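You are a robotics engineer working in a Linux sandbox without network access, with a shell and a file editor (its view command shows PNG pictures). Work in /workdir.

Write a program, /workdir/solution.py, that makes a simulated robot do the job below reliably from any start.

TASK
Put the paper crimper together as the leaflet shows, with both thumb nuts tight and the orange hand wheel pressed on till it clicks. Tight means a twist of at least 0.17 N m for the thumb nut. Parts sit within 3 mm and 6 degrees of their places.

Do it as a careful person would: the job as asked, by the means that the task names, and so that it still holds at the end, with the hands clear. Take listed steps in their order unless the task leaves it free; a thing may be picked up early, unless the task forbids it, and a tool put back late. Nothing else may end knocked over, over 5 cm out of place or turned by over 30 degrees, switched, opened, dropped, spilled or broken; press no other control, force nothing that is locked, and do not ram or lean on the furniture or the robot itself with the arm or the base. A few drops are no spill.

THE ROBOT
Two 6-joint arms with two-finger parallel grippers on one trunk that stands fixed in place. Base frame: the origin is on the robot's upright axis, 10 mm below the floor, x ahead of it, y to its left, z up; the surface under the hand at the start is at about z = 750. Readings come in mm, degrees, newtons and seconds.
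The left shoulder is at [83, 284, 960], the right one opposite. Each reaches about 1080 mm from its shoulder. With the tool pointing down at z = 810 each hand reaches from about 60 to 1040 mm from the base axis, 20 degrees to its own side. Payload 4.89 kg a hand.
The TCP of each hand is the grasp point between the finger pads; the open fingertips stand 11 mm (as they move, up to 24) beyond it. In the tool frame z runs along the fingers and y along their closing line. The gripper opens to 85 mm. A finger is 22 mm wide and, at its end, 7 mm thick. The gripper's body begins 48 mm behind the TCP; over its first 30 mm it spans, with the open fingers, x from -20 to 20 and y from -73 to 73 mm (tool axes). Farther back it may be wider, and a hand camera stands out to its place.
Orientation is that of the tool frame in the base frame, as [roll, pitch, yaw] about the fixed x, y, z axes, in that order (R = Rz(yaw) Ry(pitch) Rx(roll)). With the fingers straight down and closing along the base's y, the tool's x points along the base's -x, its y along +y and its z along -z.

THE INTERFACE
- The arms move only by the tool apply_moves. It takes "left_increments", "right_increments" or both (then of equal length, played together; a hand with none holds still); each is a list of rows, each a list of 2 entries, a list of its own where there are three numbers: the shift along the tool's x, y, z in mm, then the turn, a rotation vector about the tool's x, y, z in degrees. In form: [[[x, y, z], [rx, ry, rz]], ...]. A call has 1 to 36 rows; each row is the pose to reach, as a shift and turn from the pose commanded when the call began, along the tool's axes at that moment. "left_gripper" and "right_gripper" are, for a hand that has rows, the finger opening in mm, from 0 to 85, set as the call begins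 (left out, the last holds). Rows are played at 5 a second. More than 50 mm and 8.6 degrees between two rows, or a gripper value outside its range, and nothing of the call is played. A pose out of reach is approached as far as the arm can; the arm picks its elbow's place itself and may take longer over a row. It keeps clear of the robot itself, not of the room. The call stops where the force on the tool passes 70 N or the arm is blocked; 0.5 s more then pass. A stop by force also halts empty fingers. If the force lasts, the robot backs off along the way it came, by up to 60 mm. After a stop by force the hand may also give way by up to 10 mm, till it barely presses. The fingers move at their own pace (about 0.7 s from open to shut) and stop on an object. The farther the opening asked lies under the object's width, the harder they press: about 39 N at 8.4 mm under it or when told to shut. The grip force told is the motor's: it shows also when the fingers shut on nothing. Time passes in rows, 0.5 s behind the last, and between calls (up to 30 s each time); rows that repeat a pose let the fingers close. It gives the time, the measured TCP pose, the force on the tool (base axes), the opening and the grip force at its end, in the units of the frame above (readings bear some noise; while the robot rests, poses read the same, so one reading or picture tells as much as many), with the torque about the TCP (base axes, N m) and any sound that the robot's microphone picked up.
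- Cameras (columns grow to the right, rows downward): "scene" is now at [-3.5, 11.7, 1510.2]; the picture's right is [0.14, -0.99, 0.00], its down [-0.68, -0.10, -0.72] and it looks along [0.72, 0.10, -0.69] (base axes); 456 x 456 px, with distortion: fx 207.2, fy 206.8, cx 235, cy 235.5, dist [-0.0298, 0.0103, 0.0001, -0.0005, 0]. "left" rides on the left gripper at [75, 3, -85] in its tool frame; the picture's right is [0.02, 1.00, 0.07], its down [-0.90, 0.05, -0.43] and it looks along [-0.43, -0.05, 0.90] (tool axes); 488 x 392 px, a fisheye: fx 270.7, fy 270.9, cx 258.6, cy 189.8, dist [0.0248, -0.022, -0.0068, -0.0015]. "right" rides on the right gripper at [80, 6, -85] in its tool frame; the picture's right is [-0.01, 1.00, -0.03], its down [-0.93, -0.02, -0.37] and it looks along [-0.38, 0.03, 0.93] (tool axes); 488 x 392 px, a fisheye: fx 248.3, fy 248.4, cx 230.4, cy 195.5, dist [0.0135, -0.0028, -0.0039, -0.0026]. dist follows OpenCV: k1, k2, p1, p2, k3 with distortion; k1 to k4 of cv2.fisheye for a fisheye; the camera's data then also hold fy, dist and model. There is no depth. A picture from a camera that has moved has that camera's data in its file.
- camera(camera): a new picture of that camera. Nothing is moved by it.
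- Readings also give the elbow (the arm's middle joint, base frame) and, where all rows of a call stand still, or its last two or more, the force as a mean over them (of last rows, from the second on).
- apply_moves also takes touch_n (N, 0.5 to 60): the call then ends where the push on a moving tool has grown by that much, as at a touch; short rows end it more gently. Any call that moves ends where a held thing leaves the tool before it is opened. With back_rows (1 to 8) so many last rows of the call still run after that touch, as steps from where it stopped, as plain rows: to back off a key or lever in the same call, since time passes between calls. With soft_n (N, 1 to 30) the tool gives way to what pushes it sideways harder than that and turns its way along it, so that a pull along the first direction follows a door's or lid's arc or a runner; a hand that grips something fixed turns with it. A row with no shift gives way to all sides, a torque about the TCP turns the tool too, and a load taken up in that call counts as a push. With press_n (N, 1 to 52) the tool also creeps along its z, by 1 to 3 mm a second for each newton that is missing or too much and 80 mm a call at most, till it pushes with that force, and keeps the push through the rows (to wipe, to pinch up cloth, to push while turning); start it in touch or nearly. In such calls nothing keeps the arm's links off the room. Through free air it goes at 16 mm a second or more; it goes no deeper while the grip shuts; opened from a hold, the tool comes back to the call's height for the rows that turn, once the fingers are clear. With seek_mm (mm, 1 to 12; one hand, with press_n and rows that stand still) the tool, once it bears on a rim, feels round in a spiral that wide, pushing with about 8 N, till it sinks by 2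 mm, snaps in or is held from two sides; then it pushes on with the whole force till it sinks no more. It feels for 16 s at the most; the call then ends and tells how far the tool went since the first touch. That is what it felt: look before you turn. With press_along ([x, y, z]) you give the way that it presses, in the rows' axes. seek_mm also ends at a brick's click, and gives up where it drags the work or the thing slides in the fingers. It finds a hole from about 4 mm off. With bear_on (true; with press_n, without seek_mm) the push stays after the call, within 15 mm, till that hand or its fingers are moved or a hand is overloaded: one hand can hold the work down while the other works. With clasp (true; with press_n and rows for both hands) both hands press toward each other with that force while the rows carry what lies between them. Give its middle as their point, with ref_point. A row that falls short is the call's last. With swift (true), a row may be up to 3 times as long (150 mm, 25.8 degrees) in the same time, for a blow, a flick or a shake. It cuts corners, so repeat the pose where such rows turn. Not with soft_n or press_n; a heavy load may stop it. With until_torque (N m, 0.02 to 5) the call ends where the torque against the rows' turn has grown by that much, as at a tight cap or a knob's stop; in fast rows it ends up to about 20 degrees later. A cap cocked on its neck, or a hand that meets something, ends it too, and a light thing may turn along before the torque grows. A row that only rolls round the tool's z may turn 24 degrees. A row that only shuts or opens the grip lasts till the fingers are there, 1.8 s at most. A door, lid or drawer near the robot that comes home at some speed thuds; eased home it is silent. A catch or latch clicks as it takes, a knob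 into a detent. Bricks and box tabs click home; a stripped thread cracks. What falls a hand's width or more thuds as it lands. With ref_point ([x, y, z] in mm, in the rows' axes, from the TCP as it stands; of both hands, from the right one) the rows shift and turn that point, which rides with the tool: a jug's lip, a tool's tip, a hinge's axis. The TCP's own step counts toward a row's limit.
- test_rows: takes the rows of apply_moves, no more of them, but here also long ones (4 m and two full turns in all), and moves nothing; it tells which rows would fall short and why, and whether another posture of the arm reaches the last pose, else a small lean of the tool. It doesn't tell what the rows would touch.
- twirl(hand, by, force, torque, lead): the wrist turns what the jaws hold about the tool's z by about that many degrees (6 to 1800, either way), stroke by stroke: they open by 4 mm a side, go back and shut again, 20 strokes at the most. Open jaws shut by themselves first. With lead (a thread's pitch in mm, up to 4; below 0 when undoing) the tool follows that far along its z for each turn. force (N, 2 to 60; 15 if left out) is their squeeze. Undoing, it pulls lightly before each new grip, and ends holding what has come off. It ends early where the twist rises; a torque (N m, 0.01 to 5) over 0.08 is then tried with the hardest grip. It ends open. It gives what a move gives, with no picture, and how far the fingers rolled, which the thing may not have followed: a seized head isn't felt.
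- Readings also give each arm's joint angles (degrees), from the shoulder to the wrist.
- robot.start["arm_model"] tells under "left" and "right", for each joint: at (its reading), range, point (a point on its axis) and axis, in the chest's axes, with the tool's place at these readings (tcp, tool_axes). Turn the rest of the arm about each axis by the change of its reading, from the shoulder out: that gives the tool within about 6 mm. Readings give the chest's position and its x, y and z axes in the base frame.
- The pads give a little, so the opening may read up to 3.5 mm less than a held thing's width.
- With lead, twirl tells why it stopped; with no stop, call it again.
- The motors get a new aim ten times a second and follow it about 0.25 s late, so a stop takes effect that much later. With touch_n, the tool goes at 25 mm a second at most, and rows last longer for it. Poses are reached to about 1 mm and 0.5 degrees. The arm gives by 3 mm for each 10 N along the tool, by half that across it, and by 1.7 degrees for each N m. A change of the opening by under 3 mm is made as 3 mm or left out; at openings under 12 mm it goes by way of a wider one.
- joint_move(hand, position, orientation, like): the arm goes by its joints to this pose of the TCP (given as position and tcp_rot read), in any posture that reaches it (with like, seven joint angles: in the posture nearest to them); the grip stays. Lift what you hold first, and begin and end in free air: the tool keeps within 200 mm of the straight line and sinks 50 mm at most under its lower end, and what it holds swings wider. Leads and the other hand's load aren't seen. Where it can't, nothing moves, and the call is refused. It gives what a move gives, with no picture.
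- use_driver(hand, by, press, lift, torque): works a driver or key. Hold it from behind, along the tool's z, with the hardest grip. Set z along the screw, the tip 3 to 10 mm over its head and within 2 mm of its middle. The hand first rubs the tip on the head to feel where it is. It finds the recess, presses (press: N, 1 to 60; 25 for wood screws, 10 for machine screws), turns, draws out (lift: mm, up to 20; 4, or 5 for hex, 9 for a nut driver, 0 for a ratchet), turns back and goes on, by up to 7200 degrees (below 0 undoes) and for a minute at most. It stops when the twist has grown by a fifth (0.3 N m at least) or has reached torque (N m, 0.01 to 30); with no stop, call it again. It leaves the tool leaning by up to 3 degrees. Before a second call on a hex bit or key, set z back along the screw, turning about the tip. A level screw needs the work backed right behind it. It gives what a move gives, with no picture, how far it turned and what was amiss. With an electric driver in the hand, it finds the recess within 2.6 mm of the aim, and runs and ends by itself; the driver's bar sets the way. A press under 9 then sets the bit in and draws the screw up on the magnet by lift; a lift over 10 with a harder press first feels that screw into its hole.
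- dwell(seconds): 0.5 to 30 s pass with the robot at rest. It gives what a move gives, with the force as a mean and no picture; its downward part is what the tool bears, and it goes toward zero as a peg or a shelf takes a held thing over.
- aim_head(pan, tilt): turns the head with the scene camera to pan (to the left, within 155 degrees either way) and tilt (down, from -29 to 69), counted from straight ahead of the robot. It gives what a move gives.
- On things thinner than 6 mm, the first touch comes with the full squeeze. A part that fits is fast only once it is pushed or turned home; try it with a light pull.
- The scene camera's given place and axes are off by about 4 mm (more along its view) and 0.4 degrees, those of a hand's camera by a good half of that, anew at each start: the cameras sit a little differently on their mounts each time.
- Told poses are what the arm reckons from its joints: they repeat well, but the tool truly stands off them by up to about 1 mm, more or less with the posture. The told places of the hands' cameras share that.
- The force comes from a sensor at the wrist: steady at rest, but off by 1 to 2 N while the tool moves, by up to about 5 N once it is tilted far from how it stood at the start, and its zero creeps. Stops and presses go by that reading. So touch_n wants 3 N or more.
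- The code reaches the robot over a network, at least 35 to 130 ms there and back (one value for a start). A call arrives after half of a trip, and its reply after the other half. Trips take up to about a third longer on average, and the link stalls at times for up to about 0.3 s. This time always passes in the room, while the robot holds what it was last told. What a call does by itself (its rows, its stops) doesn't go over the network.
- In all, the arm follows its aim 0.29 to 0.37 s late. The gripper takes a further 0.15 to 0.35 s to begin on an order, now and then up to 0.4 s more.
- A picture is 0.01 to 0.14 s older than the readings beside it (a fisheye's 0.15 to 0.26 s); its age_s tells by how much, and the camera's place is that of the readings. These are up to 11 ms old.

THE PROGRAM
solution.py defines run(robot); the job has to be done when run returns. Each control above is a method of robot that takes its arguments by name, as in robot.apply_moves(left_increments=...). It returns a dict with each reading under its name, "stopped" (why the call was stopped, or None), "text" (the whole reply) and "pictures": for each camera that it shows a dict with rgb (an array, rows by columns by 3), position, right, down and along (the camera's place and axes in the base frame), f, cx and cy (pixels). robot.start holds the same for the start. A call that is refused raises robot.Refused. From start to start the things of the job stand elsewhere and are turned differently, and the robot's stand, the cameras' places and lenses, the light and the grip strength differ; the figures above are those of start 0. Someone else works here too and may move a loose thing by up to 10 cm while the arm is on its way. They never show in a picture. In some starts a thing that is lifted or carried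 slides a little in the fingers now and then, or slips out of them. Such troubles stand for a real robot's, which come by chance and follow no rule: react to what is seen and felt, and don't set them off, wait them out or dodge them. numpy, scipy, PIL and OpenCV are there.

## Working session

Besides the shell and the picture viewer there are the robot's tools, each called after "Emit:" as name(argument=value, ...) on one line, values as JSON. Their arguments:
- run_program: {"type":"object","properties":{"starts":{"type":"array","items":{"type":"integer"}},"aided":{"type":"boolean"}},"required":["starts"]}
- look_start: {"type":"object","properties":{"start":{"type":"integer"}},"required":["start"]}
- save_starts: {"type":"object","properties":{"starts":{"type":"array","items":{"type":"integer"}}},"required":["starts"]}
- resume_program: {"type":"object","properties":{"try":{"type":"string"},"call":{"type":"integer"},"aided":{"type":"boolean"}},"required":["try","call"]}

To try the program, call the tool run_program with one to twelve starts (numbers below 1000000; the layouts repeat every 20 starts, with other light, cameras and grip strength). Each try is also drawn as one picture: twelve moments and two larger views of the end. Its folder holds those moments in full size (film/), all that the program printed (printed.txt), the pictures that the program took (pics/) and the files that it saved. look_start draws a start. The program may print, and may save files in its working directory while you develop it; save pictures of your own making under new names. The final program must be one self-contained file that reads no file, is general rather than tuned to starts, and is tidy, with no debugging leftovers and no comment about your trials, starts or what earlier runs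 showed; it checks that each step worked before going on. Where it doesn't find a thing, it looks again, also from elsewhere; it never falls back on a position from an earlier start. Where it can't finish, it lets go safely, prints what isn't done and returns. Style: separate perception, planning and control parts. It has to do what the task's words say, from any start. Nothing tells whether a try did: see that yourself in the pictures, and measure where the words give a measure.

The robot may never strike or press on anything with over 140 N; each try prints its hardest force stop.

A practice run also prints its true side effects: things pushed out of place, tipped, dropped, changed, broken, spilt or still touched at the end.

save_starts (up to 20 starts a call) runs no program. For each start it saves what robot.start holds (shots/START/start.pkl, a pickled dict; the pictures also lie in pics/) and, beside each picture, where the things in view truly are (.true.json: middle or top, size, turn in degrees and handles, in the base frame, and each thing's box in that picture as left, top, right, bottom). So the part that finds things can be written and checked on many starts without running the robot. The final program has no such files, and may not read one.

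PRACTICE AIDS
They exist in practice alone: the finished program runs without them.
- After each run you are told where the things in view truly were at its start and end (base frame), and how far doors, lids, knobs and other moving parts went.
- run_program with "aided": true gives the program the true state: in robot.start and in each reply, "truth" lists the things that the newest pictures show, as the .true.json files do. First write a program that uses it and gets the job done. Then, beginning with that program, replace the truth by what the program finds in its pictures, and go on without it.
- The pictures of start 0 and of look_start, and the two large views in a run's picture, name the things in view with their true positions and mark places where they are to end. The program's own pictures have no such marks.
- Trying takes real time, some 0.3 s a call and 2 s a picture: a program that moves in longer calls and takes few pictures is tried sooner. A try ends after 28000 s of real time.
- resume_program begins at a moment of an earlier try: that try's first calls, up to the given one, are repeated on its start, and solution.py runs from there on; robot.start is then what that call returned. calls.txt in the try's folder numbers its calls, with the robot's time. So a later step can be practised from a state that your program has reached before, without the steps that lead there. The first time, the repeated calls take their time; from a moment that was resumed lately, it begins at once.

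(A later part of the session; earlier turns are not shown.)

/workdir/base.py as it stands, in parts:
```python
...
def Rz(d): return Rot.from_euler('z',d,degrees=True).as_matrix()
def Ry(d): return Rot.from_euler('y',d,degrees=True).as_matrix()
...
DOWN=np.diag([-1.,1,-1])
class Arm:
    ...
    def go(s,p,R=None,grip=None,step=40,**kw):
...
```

```bash
cd /workdir; ls -R runs | head -70; cat runs/002_start0/calls.txt; head -c 1500 runs/002_start0/printed.txt
```

```text
runs:
002_start0

runs/002_start0:
calls.txt
film
film.png
pics
printed.txt
solution.py

runs/002_start0/film:
00_0s.png
01_0s.png
02_5s.png
03_5s.png
04_5s.png
05_5s.png
06_11s.png
07_11s.png
08_11s.png
09_11s.png
10_13s.png
11_13s.png

runs/002_start0/pics:
000_left.json
000_left.png
000_right.json
000_right.png
000_scene.json
000_scene.png
002_right.json
002_right.png
004_right.json
004_right.png
006_right.json
006_right.png
009_right.json
009_right.png
011_right.json
011_right.png
013_right.json
013_right.png
016_right.json
016_right.png
018_right.json
018_right.png
020_right.json
020_right.png
1 1.9 s apply_moves
2 2.0 s camera
3 3.0 s apply_moves
4 3.1 s camera
5 4.1 s apply_moves
6 4.2 s camera
7 5.2 s apply_moves
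8 5.2 s camera
9 6.2 s apply_moves
10 6.3 s camera
11 8.7 s apply_moves
12 8.8 s camera
13 11.1 s apply_moves
14 11.2 s camera
15 12.2 s apply_moves
16 12.2 s camera
17 13.2 s apply_moves
18 13.3 s camera
[{'name': 'brass bearing', 'centre': [504.0, 306.0, 768.0], 'size': [18.0, 28.0, 13.0], 'yaw': 89.0, 'tilt': 0, 'foot_top_z': [761.0, 775.0]}, {'name': 'brass bearing', 'centre': [450.0, 8.0, 768.0], 'size': [18.0, 28.0, 13.0], 'yaw': 163.0, 'tilt': 0, 'foot_top_z': [761.0, 775.0]}, {'name': 'white bearing', 'centre': [499.0, 165.0, 773.0], 'size': [18.0, 28.0, 23.0], 'yaw': -143.0, 'tilt': 0, 'foot_top_z': [761.0, 784.0]}, {'name': 'white bearing', 'centre': [440.0, 115.0, 773.0], 'size': [18.0, 28.0, 23.0], 'yaw': -56.0, 'tilt': 0, 'foot_top_z': [761.0, 784.0]}, {'name': 'black bearing', 'centre': [467.0, 74.0, 769.0], 'size': [18.0, 28.0, 15.0], 'yaw': -26.0, 'tilt': 0, 'foot_top_z': [761.0, 776.0]}, {'name': 'black bearing', 'centre': [672.0, 114.0, 769.0], 'size': [18.0, 28.0, 15.0], 'yaw': -48.0, 'tilt': 0, 'foot_top_z': [761.0, 776.0]}, {'name': 'long roller', 'centre': [595.0, 271.0, 776.0], 'size': [22.0, 22.0, 148.0], 'yaw': 4.0, 'tilt': 90, 'foot_top_z': [764.0, 789.0]}, {'name': 'short roller', 'centre': [661.0, 283.0, 772.0], 'size': [22.0, 22.0, 133.0], 'yaw': -25.0, 'tilt': 90, 'foot_top_z': [760.0, 785.0]}, {'name': 'crimper bridge', 'centre': [689.0, -156.0, 772.0], 'size': [136.0, 49.0, 8.0], 'yaw': -84.0, 'tilt': 0, 'foot_top_z': [768.0, 775.0]}, {'name': 'feed plate', 'centre': [596.0, -120.0, 773.0], 'size': [68.0, 32.0, 10.0], 'yaw': -89.0, 'tilt': 0, 'foot_top_z': [768.0, 778.0]}, {'name': 'hand wheel', 'centre': [489.0, -26.0, 771.0], 'size': [40.0, 40
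```

View /workdir/runs/002_start0/film.png

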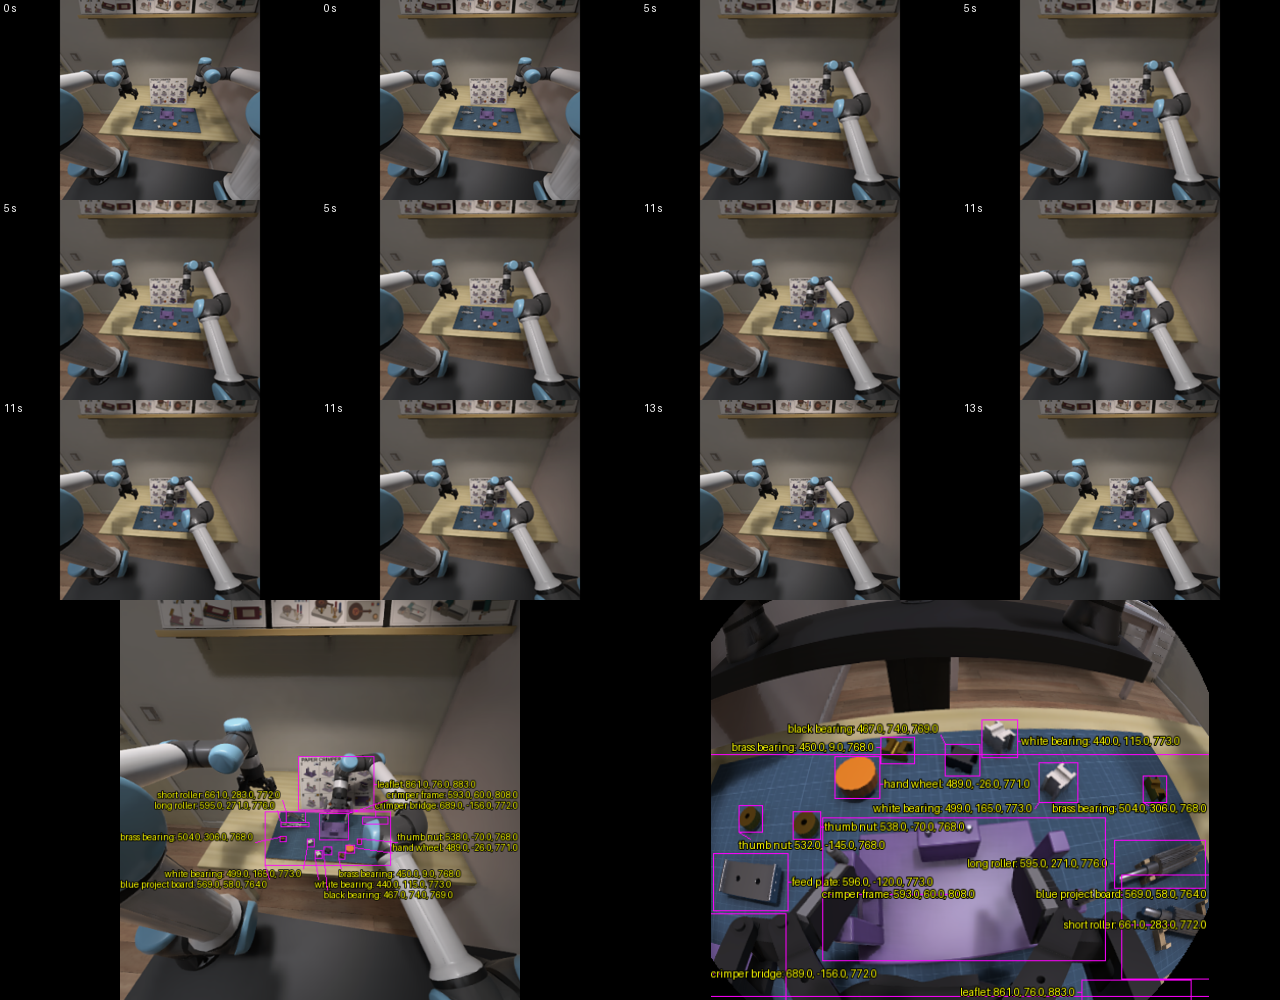

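```bash
cd /workdir; cat base.py > solution.py; cat >> solution.py <<'E'
def run(robot):
    T=robot.start['truth']
    get=lambda n:[t for t in T if t['name']==n]
    L=Arm(robot,'left'); R=Arm(robot,'right')
    def mount(a):
        c=robot.start['pictures'][a.side]
        return a.R.T@(np.array(c['position'])-a.p), a.R.T@np.array(c['along'])
    M={a.side:mount(a) for a in (L,R)}
    def look(a,pt,dist,Rt):
        cp,al=M[a.side]
        p=np.array(pt)-Rt@(cp+al*dist)
        print('look',a.side,p)
        o=a.go(p,Rt)
        o=robot.camera(camera=a.side)
    lf=np.array(get('leaflet')[0]['centre']); fr=np.array(get('crimper frame')[0]['centre'])
    Q=Rz(9)@Ry(-35)@DOWN
    R.go([500,-350,1050])
    look(L,lf,330,Q)
    for dy,dz,dx in [(-100,60,30),(100,60,10),(100,-50,-50),(-100,-50,-30)]:
        look(L,lf+[dx,dy,dz],215,Q)
    L.go([560,60,1000],DOWN)
    look(L,fr,200,DOWN)
    look(L,fr,220,Ry(-30)@DOWN)
    look(L,fr,200,Ry(22)@DOWN)
    look(L,fr,230,Rz(-90)@Ry(-20)@DOWN)
E
```

```text
(no output)
```

Emit:
run_program(starts=[0], aided=true)

```text
start 0: the program ran to its end; ended at 25 s after 20 calls; force stops 0; side effects: none; picture: runs/003_start0/film.png
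truly, at the start (base frame, mm): brass bearing middle [504.0, 306.0, 768.0], turned 89.0 degrees; brass bearing middle [450.0, 8.0, 768.0], turned 163.0 degrees; white bearing middle [499.0, 165.0, 773.0], turned -143.0 degrees; white bearing middle [440.0, 115.0, 773.0], turned -56.0 degrees; black bearing middle [467.0, 74.0, 769.0], turned -26.0 degrees; black bearing middle [672.0, 114.0, 769.0], turned -48.0 degrees; long roller middle [595.0, 271.0, 776.0], turned 4.0 degrees; short roller middle [661.0, 283.0, 772.0], turned -25.0 degrees; crimper bridge middle [689.0, -156.0, 772.0], turned -84.0 degrees; feed plate middle [596.0, -120.0, 773.0], turned -89.0 degrees; hand wheel middle [489.0, -26.0, 771.0], turned -61.0 degrees; thumb nut middle [538.0, -70.0, 768.0], turned 70.0 degrees; thumb nut middle [532.0, -145.0, 768.0], turned -26.0 degrees; crimper frame middle [593.0, 60.0, 808.0], turned -86.0 degrees; blue project board middle [569.0, 58.0, 764.0], turned -86.0 degrees; leaflet middle [861.0, 76.0, 883.0], turned -81.0 degrees
truly, at the end (base frame, mm): brass bearing middle [504.0, 306.0, 768.0], turned 89.0 degrees; brass bearing middle [450.0, 8.0, 768.0], turned 163.0 degrees; white bearing middle [499.0, 165.0, 773.0], turned -143.0 degrees; white bearing middle [440.0, 115.0, 773.0], turned -56.0 degrees; black bearing middle [467.0, 74.0, 769.0], turned -26.0 degrees; black bearing middle [672.0, 114.0, 769.0], turned -48.0 degrees; long roller middle [595.0, 271.0, 776.0], turned 4.0 degrees; short roller middle [661.0, 283.0, 772.0], turned -25.0 degrees; crimper bridge middle [689.0, -156.0, 772.0], turned -84.0 degrees; feed plate middle [596.0, -120.0, 773.0], turned -89.0 degrees; hand wheel middle [489.0, -26.0, 771.0], turned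 -61.0 degrees; thumb nut middle [538.0, -70.0, 768.0], turned 70.0 degrees; thumb nut middle [532.0, -145.0, 768.0], turned -26.0 degrees; crimper frame middle [593.0, 60.0, 808.0], turned -86.0 degrees; blue project board middle [569.0, 58.0, 764.0], turned -86.0 degrees; leaflet middle [861.0, 76.0, 883.0], turned -81.0 degrees
look left [ 684.79592101   63.47034836 1018.93390861]
look left [ 814.51188283  -26.94209982 1022.46982134]
look left [ 794.51188283  173.05790018 1022.46982134]
look left [734.51188283 173.05790018 912.46982134]
look left [754.51188283 -26.94209982 912.46982134]
look left [582.78  68.26 903.18]
look left [520.0920096   69.326      896.61634366]
look left [619.17923657  68.26       900.07783866]
look left [602.859      123.53986352 914.92335403]
```

```bash
cd /workdir; ls runs/003_start0/pics/*.png; cat > mont.py <<'E'
import sys,cv2,numpy as np
# mont.py out scale cols rot files...
out,sc,cols,rot=sys.argv[1],float(sys.argv[2]),int(sys.argv[3]),int(sys.argv[4])
ims=[cv2.imread(f) for f in sys.argv[5:]]
ims=[cv2.resize(i[::-1,::-1] if rot else i,None,fx=sc,fy=sc,interpolation=cv2.INTER_CUBIC) for i in ims]
H=max(i.shape[0] for i in ims);W=max(i.shape[1] for i in ims)
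ims=[np.pad(i,((0,H-i.shape[0]),(0,W-i.shape[1]),(0,0))) for i in ims]
while len(ims)%cols: ims.append(ims[0]*0)
cv2.imwrite(out,np.vstack([np.hstack(ims[i:i+cols]) for i in range(0,len(ims),cols)]))
E
f=($(ls runs/003_start0/pics/*left.png)); python3 mont.py v/a.png 3 1 1 ${f[1]}; python3 mont.py v/b.png 2 2 1 ${f[3]} ${f[2]} ${f[4]} ${f[5]};  python3 mont.py v/c.png 2 2 1 ${f[6]} ${f[7]} ${f[8]} ${f[9]}
```

```text
runs/003_start0/pics/000_left.png
runs/003_start0/pics/000_right.png
runs/003_start0/pics/000_scene.png
runs/003_start0/pics/004_left.png
runs/003_start0/pics/006_left.png
runs/003_start0/pics/008_left.png
runs/003_start0/pics/011_left.png
runs/003_start0/pics/013_left.png
runs/003_start0/pics/017_left.png
runs/003_start0/pics/019_left.png
runs/003_start0/pics/021_left.png
runs/003_start0/pics/024_left.png
```

View /workdir/v/b.png

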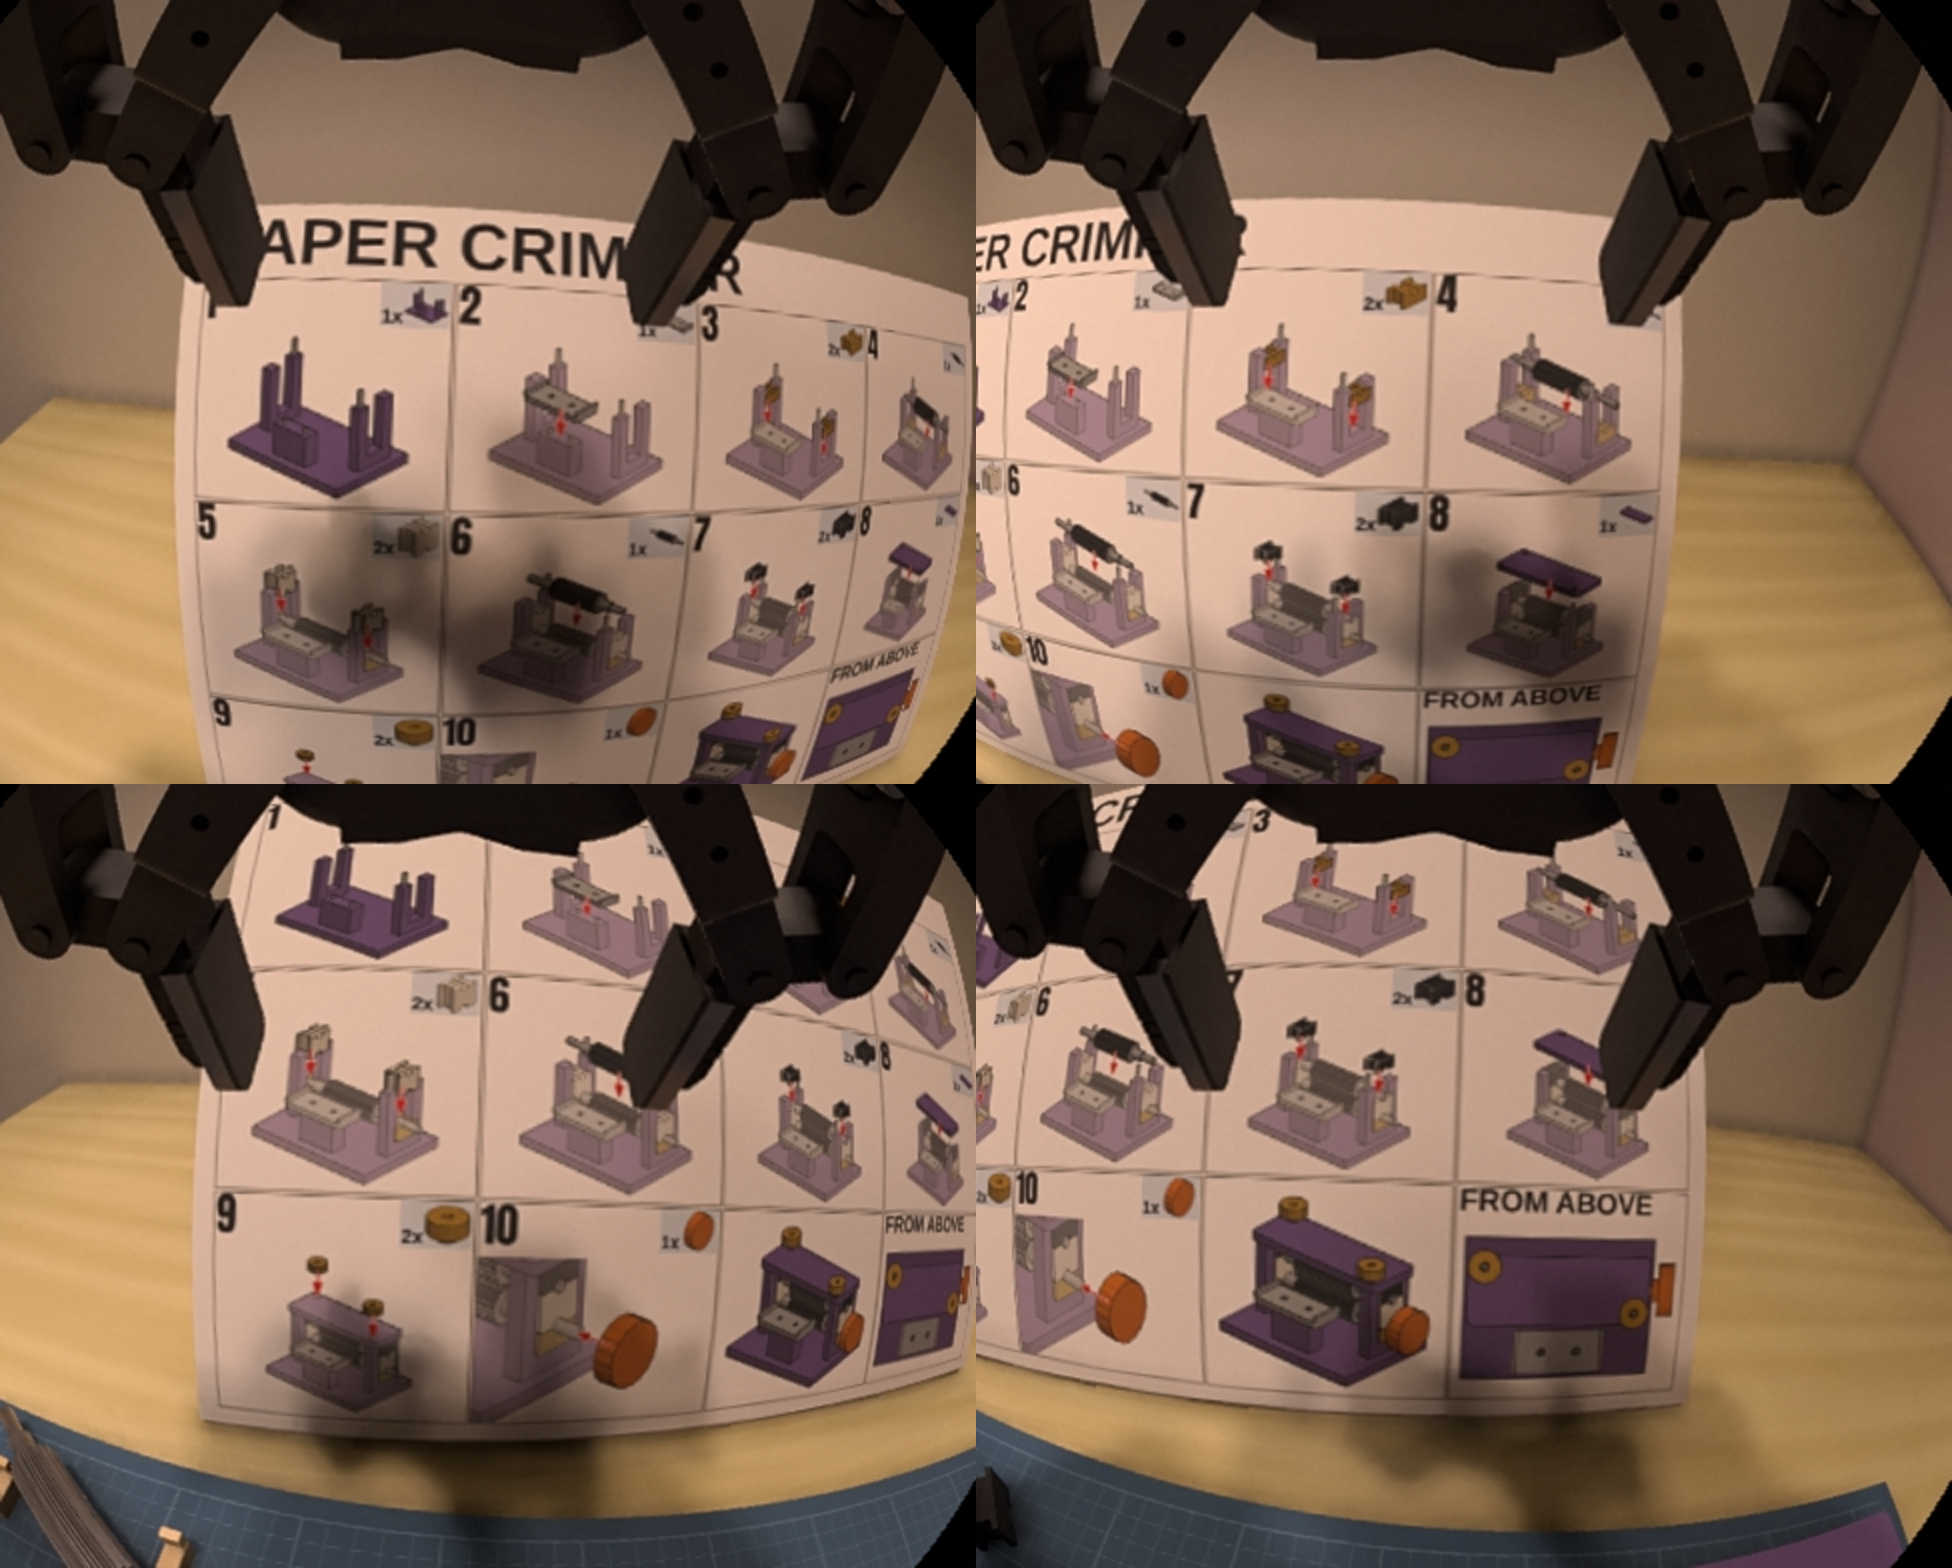

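View /workdir/v/c.png

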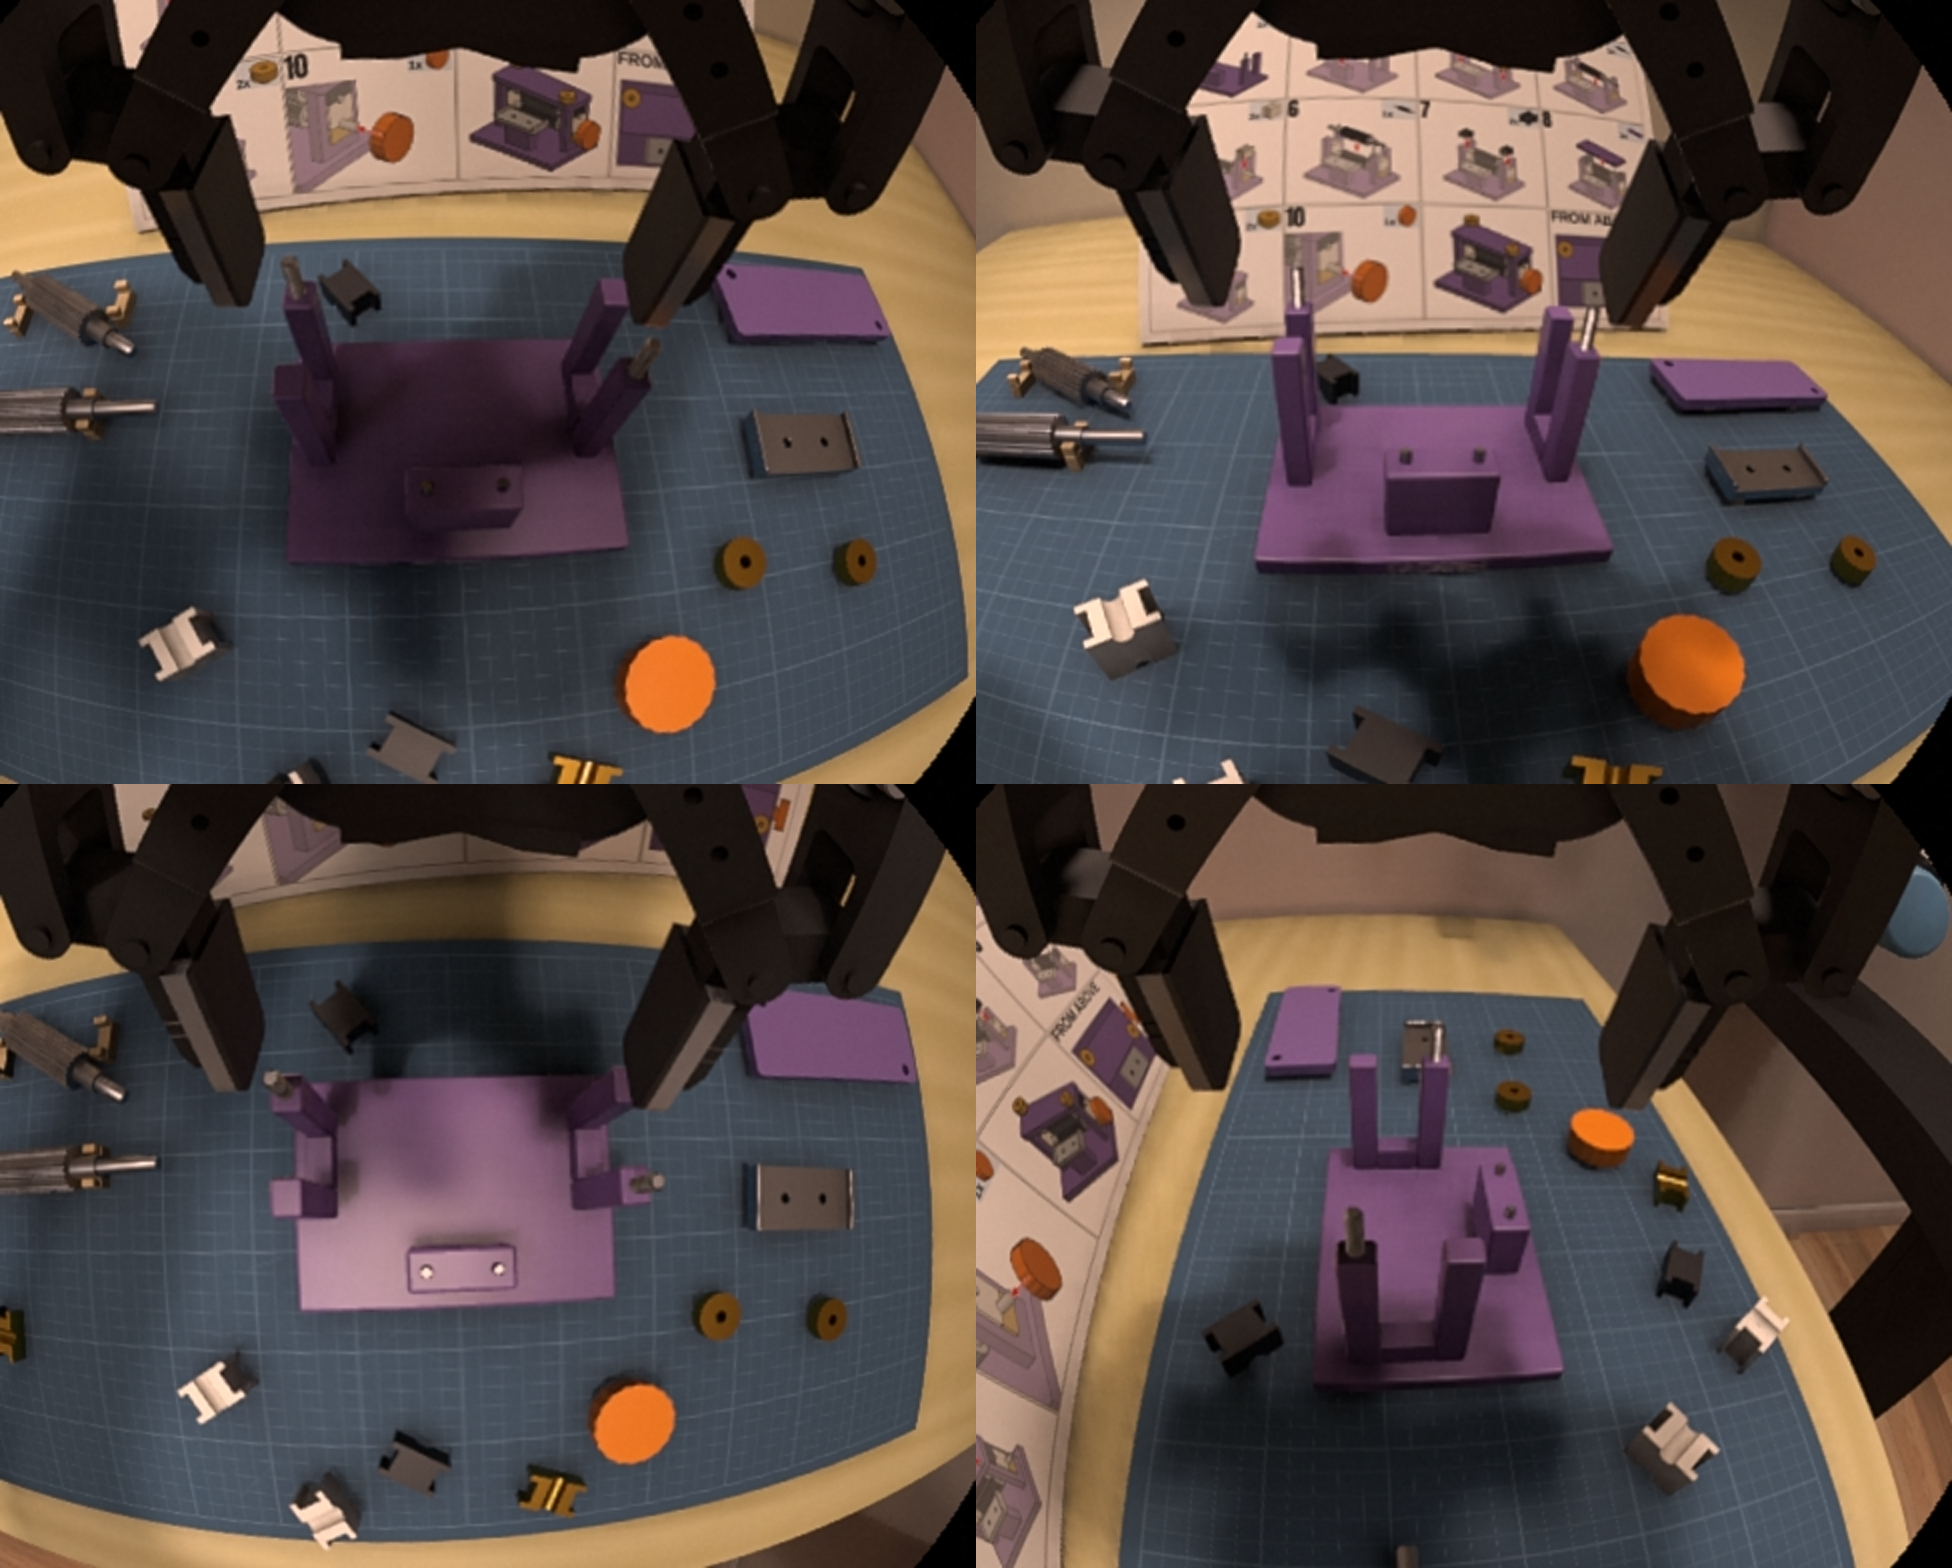

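```bash
cd /workdir
cat > t3.py <<'E'
import json,numpy as np,collections
D={}
for s in range(20):
    T={}
    for c in ['scene','left','right']:
        for t in json.load(open(f'shots/{s}/pics/000_{c}.true.json'))['things']:
            T[(t['name'],tuple(t['centre']))]=t
    D[s]=list(T.values())
    b=[t for t in D[s] if t['name'].startswith('blue')]
    tz=b[0]['foot_top_z'][0] if b else None
    if s>=12: print(s,len(T),tz,[(t['name'],t['tilt'],t['foot_top_z'][0]-tz) for t in D[s] if tz and (t['tilt'] not in(0,) and 'roller' not in t['name'] or t['foot_top_z'][0]<tz+6) and t['name'][:4] not in('blue','leaf')])
lo=collections.defaultdict(lambda:np.zeros(3)); hi=collections.defaultdict(lambda:np.ones(3)*1e4)
S=[]
for s in D:
    b=[t for t in D[s] if t['name'].startswith('blue')]
    if not b: continue
    k=b[0]['size'][0]; S.append(k)
    for t in D[s]:
        z=np.array(t['size']); lo[t['name']]=np.maximum(lo[t['name']],(z-.5)/(k+.5)*625); hi[t['name']]=np.minimum(hi[t['name']],(z+.5)/(k-.5)*625)
print(sorted(S))
for n in lo: print(n,lo[n].round(2),hi[n].round(2))
E
python3 t3.py
cat base.py > solution.py; cat >> solution.py <<'E'
def run(robot):
    T=robot.start['truth']
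    get=lambda n:[t for t in T if t['name']==n]
    L=Arm(robot,'left'); R=Arm(robot,'right')
    def mount(a):
        c=robot.start['pictures'][a.side]
        return a.R.T@(np.array(c['position'])-a.p), a.R.T@np.array(c['along'])
    M={a.side:mount(a) for a in (L,R)}
    log=[]
    def snap(a,tag):
        o=robot.camera(camera=a.side); log.append((tag,a.side,o))
    def look(a,pt,dist,Rt,tag):
        cp,al=M[a.side]
        p=np.array(pt)-Rt@(cp+al*dist)
        o=a.go(p,Rt); robot.dwell(seconds=.5)
        snap(a,tag)
    C=lambda n,i=0:np.array(get(n)[i]['centre'])
    fr=C('crimper frame')
    R.go([500,-400,1050])
    L.go([560,60,1000],DOWN)
    for yaw,tilt,d in [(0,0,185),(0,22,185),(0,-30,215),(-45,-15,200),(-90,-20,210),(-90,15,185),(0,0,280),(45,-15,200),(90,-20,210),(90,15,185)]:
        look(L,fr,d,Rz(yaw)@Ry(tilt)@DOWN,'frame')
    L.go([500,200,950],DOWN)
    for n,i,d in [('white bearing',0,150),('brass bearing',0,145),('black bearing',0,145),('long roller',0,150),('short roller',0,150)]:
        for yaw,tilt in [(0,20),(0,-25),(-70,-25) if 'roller' not in n else (-25,0)]:
            look(L,C(n,i),d+(12 if tilt<0 else 0),Rz(yaw)@Ry(tilt)@DOWN,n)
        L.go(L.cp+[0,0,80],DOWN)
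    L.go([500,400,1000],DOWN)
    R.go([500,-200,900],DOWN)
    for n,i,d in [('crimper bridge',0,160),('feed plate',0,145),('thumb nut',1,145),('hand wheel',0,150)]:
        for yaw,tilt in [(0,20),(0,-25),(70,-25)]:
            look(R,C(n,i),d+(12 if tilt<0 else 0),Rz(yaw)@Ry(tilt)@DOWN,n)
        R.go(R.cp+[0,0,80],DOWN)
    R.go([520,0,950],DOWN)
    for yaw,tilt,d in [(0,0,190),(0,22,190),(0,-30,220),(-45,-15,205),(-90,-20,215),(-90,15,190),(0,0,280),(45,-15,205),(90,-20,215),(90,15,190)]:
        look(R,fr,d,Rz(yaw)@Ry(tilt)@DOWN,'frame')
    pickle.dump((robot.start,log),open('log.pkl','wb'))
E
```

```text
12 16 737.0 []
13 15 745.0 []
14 16 736.0 [('crimper bridge', 5, 12.0)]
15 16 739.0 []
16 16 732.0 [('black bearing', 31, 0.0)]
17 15 742.0 []
18 16 733.0 []
19 16 739.0 [('black bearing', 0, 0.0), ('hand wheel', 19, -6.0)]
[611.0, 612.0, 621.0, 622.0, 624.0, 625.0, 633.0, 635.0, 636.0, 637.0, 637.0, 643.0, 643.0, 645.0, 645.0, 649.0, 652.0, 654.0, 659.0]
brass bearing [17.97 28.39 13.24] [18.17 28.52 13.28]
white bearing [17.97 28.39 22.63] [18.17 28.52 22.79]
black bearing [17.97 28.39 15.05] [18.17 28.52 15.22]
long roller [ 21.94  21.94 148.01] [ 22.01  22.01 148.33]
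short roller [ 21.94  21.94 133.28] [ 22.01  22.01 133.6 ]
crimper bridge [136.22  49.18   7.54] [136.48  49.41   7.67]
feed plate [68.14 32.14 10.36] [68.24 32.25 10.51]
hand wheel [39.72 39.72 18.91] [39.81 39.81 18.97]
thumb nut [23.63 23.63 13.24] [23.76 23.76 13.28]
crimper frame [141.94 102.15  94.06] [142.11 102.58  94.37]
blue project board [624.05 302.79  27.42] [625.95 303.23  27.52]
leaflet [428.76 196.75 270.34] [399.11 183.66 251.99]
```

Emit:
run_program(starts=[0], aided=true)

```text
start 0: the program ran to its end; ended at 196 s after 156 calls; force stops 0; side effects: none; picture: runs/004_start0/film.png
truly, at the start (base frame, mm): brass bearing middle [504.0, 306.0, 768.0], turned 89.0 degrees; brass bearing middle [450.0, 8.0, 768.0], turned 163.0 degrees; white bearing middle [499.0, 165.0, 773.0], turned -143.0 degrees; white bearing middle [440.0, 115.0, 773.0], turned -56.0 degrees; black bearing middle [467.0, 74.0, 769.0], turned -26.0 degrees; black bearing middle [672.0, 114.0, 769.0], turned -48.0 degrees; long roller middle [595.0, 271.0, 776.0], turned 4.0 degrees; short roller middle [661.0, 283.0, 772.0], turned -25.0 degrees; crimper bridge middle [689.0, -156.0, 772.0], turned -84.0 degrees; feed plate middle [596.0, -120.0, 773.0], turned -89.0 degrees; hand wheel middle [489.0, -26.0, 771.0], turned -61.0 degrees; thumb nut middle [538.0, -70.0, 768.0], turned 70.0 degrees; thumb nut middle [532.0, -145.0, 768.0], turned -26.0 degrees; crimper frame middle [593.0, 60.0, 808.0], turned -86.0 degrees; blue project board middle [569.0, 58.0, 764.0], turned -86.0 degrees; leaflet middle [861.0, 76.0, 883.0], turned -81.0 degrees
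truly, at the end (base frame, mm): brass bearing middle [504.0, 306.0, 768.0], turned 89.0 degrees; brass bearing middle [450.0, 8.0, 768.0], turned 163.0 degrees; white bearing middle [499.0, 165.0, 773.0], turned -143.0 degrees; white bearing middle [440.0, 115.0, 773.0], turned -56.0 degrees; black bearing middle [467.0, 74.0, 769.0], turned -26.0 degrees; black bearing middle [672.0, 114.0, 769.0], turned -48.0 degrees; long roller middle [595.0, 271.0, 776.0], turned 4.0 degrees; short roller middle [661.0, 283.0, 772.0], turned -25.0 degrees; crimper bridge middle [689.0, -156.0, 772.0], turned -84.0 degrees; feed plate middle [596.0, -120.0, 773.0], turned -89.0 degrees; hand wheel middle [489.0, -26.0, 771.0], turned -61.0 degrees; thumb nut middle [538.0, -70.0, 768.0], turned 70.0 degrees; thumb nut middle [532.0, -145.0, 768.0], turned -26.0 degrees; crimper frame middle [593.0, 60.0, 808.0], turned -86.0 degrees; blue project board middle [569.0, 58.0, 764.0], turned -86.0 degrees; leaflet middle [861.0, 76.0, 883.0], turned -81.0 degrees
```

```bash
cd /workdir
ls runs/004_start0; cat > cam.py <<'E'
import numpy as np, cv2, pickle
class Cam:
    def __init__(s,pic):
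        s.rgb=pic['rgb']; s.p=np.array(pic['position'],float)
        M=np.array([pic['right'],pic['down'],pic['along']],float).T
        u,_,vt=np.linalg.svd(M); s.R=u@vt
        s.f=np.array([pic['f'],pic.get('fy',pic['f'])]); s.c=np.array([pic['cx'],pic['cy']]); s.k=pic['dist']
    def proj(s,P):
        q=(np.asarray(P,float)-s.p)@s.R
        r=np.hypot(q[...,0],q[...,1])+1e-12; th=np.arctan2(r,q[...,2]); t2=th*th; k=s.k
        d=th*(1+t2*(k[0]+t2*(k[1]+t2*(k[2]+t2*k[3]))))
        return q[...,:2]*(d/r)[...,None]*s.f+s.c
    def ray(s,uv):
        m=(np.asarray(uv,float)-s.c)/s.f; d=np.linalg.norm(m,axis=-1)+1e-12; th=d.copy(); k=s.k
        for _ in range(8):
            t2=th*th; th=d/(1+t2*(k[0]+t2*(k[1]+t2*(k[2]+t2*k[3]))))
        q=np.concatenate([m*(np.sin(th)/d)[...,None],np.cos(th)[...,None]],-1)
        return q@s.R.T
    def basis(s,C):
        z=np.array(C,float)-s.p; z/=np.linalg.norm(z); x=-s.R[:,0]; x=x-z*(x@z); x/=np.linalg.norm(x); return x,np.cross(z,x),z
    def crop(s,C,w,h,ppm,gain=None):
        x,y,z=s.basis(C)
        u,v=np.meshgrid((np.arange(int(w*ppm))-w*ppm/2)/ppm,(np.arange(int(h*ppm))-h*ppm/2)/ppm)
        m=s.proj(np.array(C)+u[...,None]*x+v[...,None]*y).astype(np.float32)
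        im=cv2.remap(s.rgb,m[...,0],m[...,1],cv2.INTER_CUBIC)
        if gain: im=(255*(im/255.)**gain).astype(np.uint8)
        return im
def grid(ims,cols,out):
    H=max(i.shape[0] for i in ims);W=max(i.shape[1] for i in ims)
    ims=[np.pad(i,((0,H-i.shape[0]),(0,W-i.shape[1]),(0,0))) for i in ims]
    while len(ims)%cols: ims.append(ims[0]*0)
    cv2.imwrite(out,np.vstack([np.hstack(ims[i:i+cols]) for i in range(0,len(ims),cols)])[...,::-1])
E
cat > t4.py <<'E'
from cam import *
st,log=pickle.load(open('runs/004_start0/log.pkl','rb'))
T=st['truth']; C=lambda n,i=0:np.array([t for t in T if t['name']==n][i]['centre'])
a=[];b=[]
for tag,side,o in log:
    c=Cam(o['pictures'][side])
    if 'bearing' in tag: a.append(c.crop(C(tag),50,50,6.4,.7))
    if tag in('thumb nut','hand wheel'): a.append(c.crop(C(tag,int(tag=='thumb nut')),50,50,6.4,.7))
    if 'roller' in tag or tag in('crimper bridge',): b.append(c.crop(C(tag),170,90,3.2,.7))
    if tag=='feed plate': b.append(c.crop(C(tag),85,45,6.4,.7))
grid(a,5,'v/a.png'); grid(b,3,'v/b.png')
print(log[0][2].keys(), log[0][2]['pictures']['left'].keys())
E
python3 t4.py
```

```text
calls.txt
film
film.png
log.pkl
pics
printed.txt
solution.py
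dict_keys(['stopped', 'text', 'taken', 'truth', 'pictures']) dict_keys(['position', 'right', 'down', 'along', 'f', 'cx', 'cy', 'fy', 'dist', 'model', 'age_s', 'rgb'])
```

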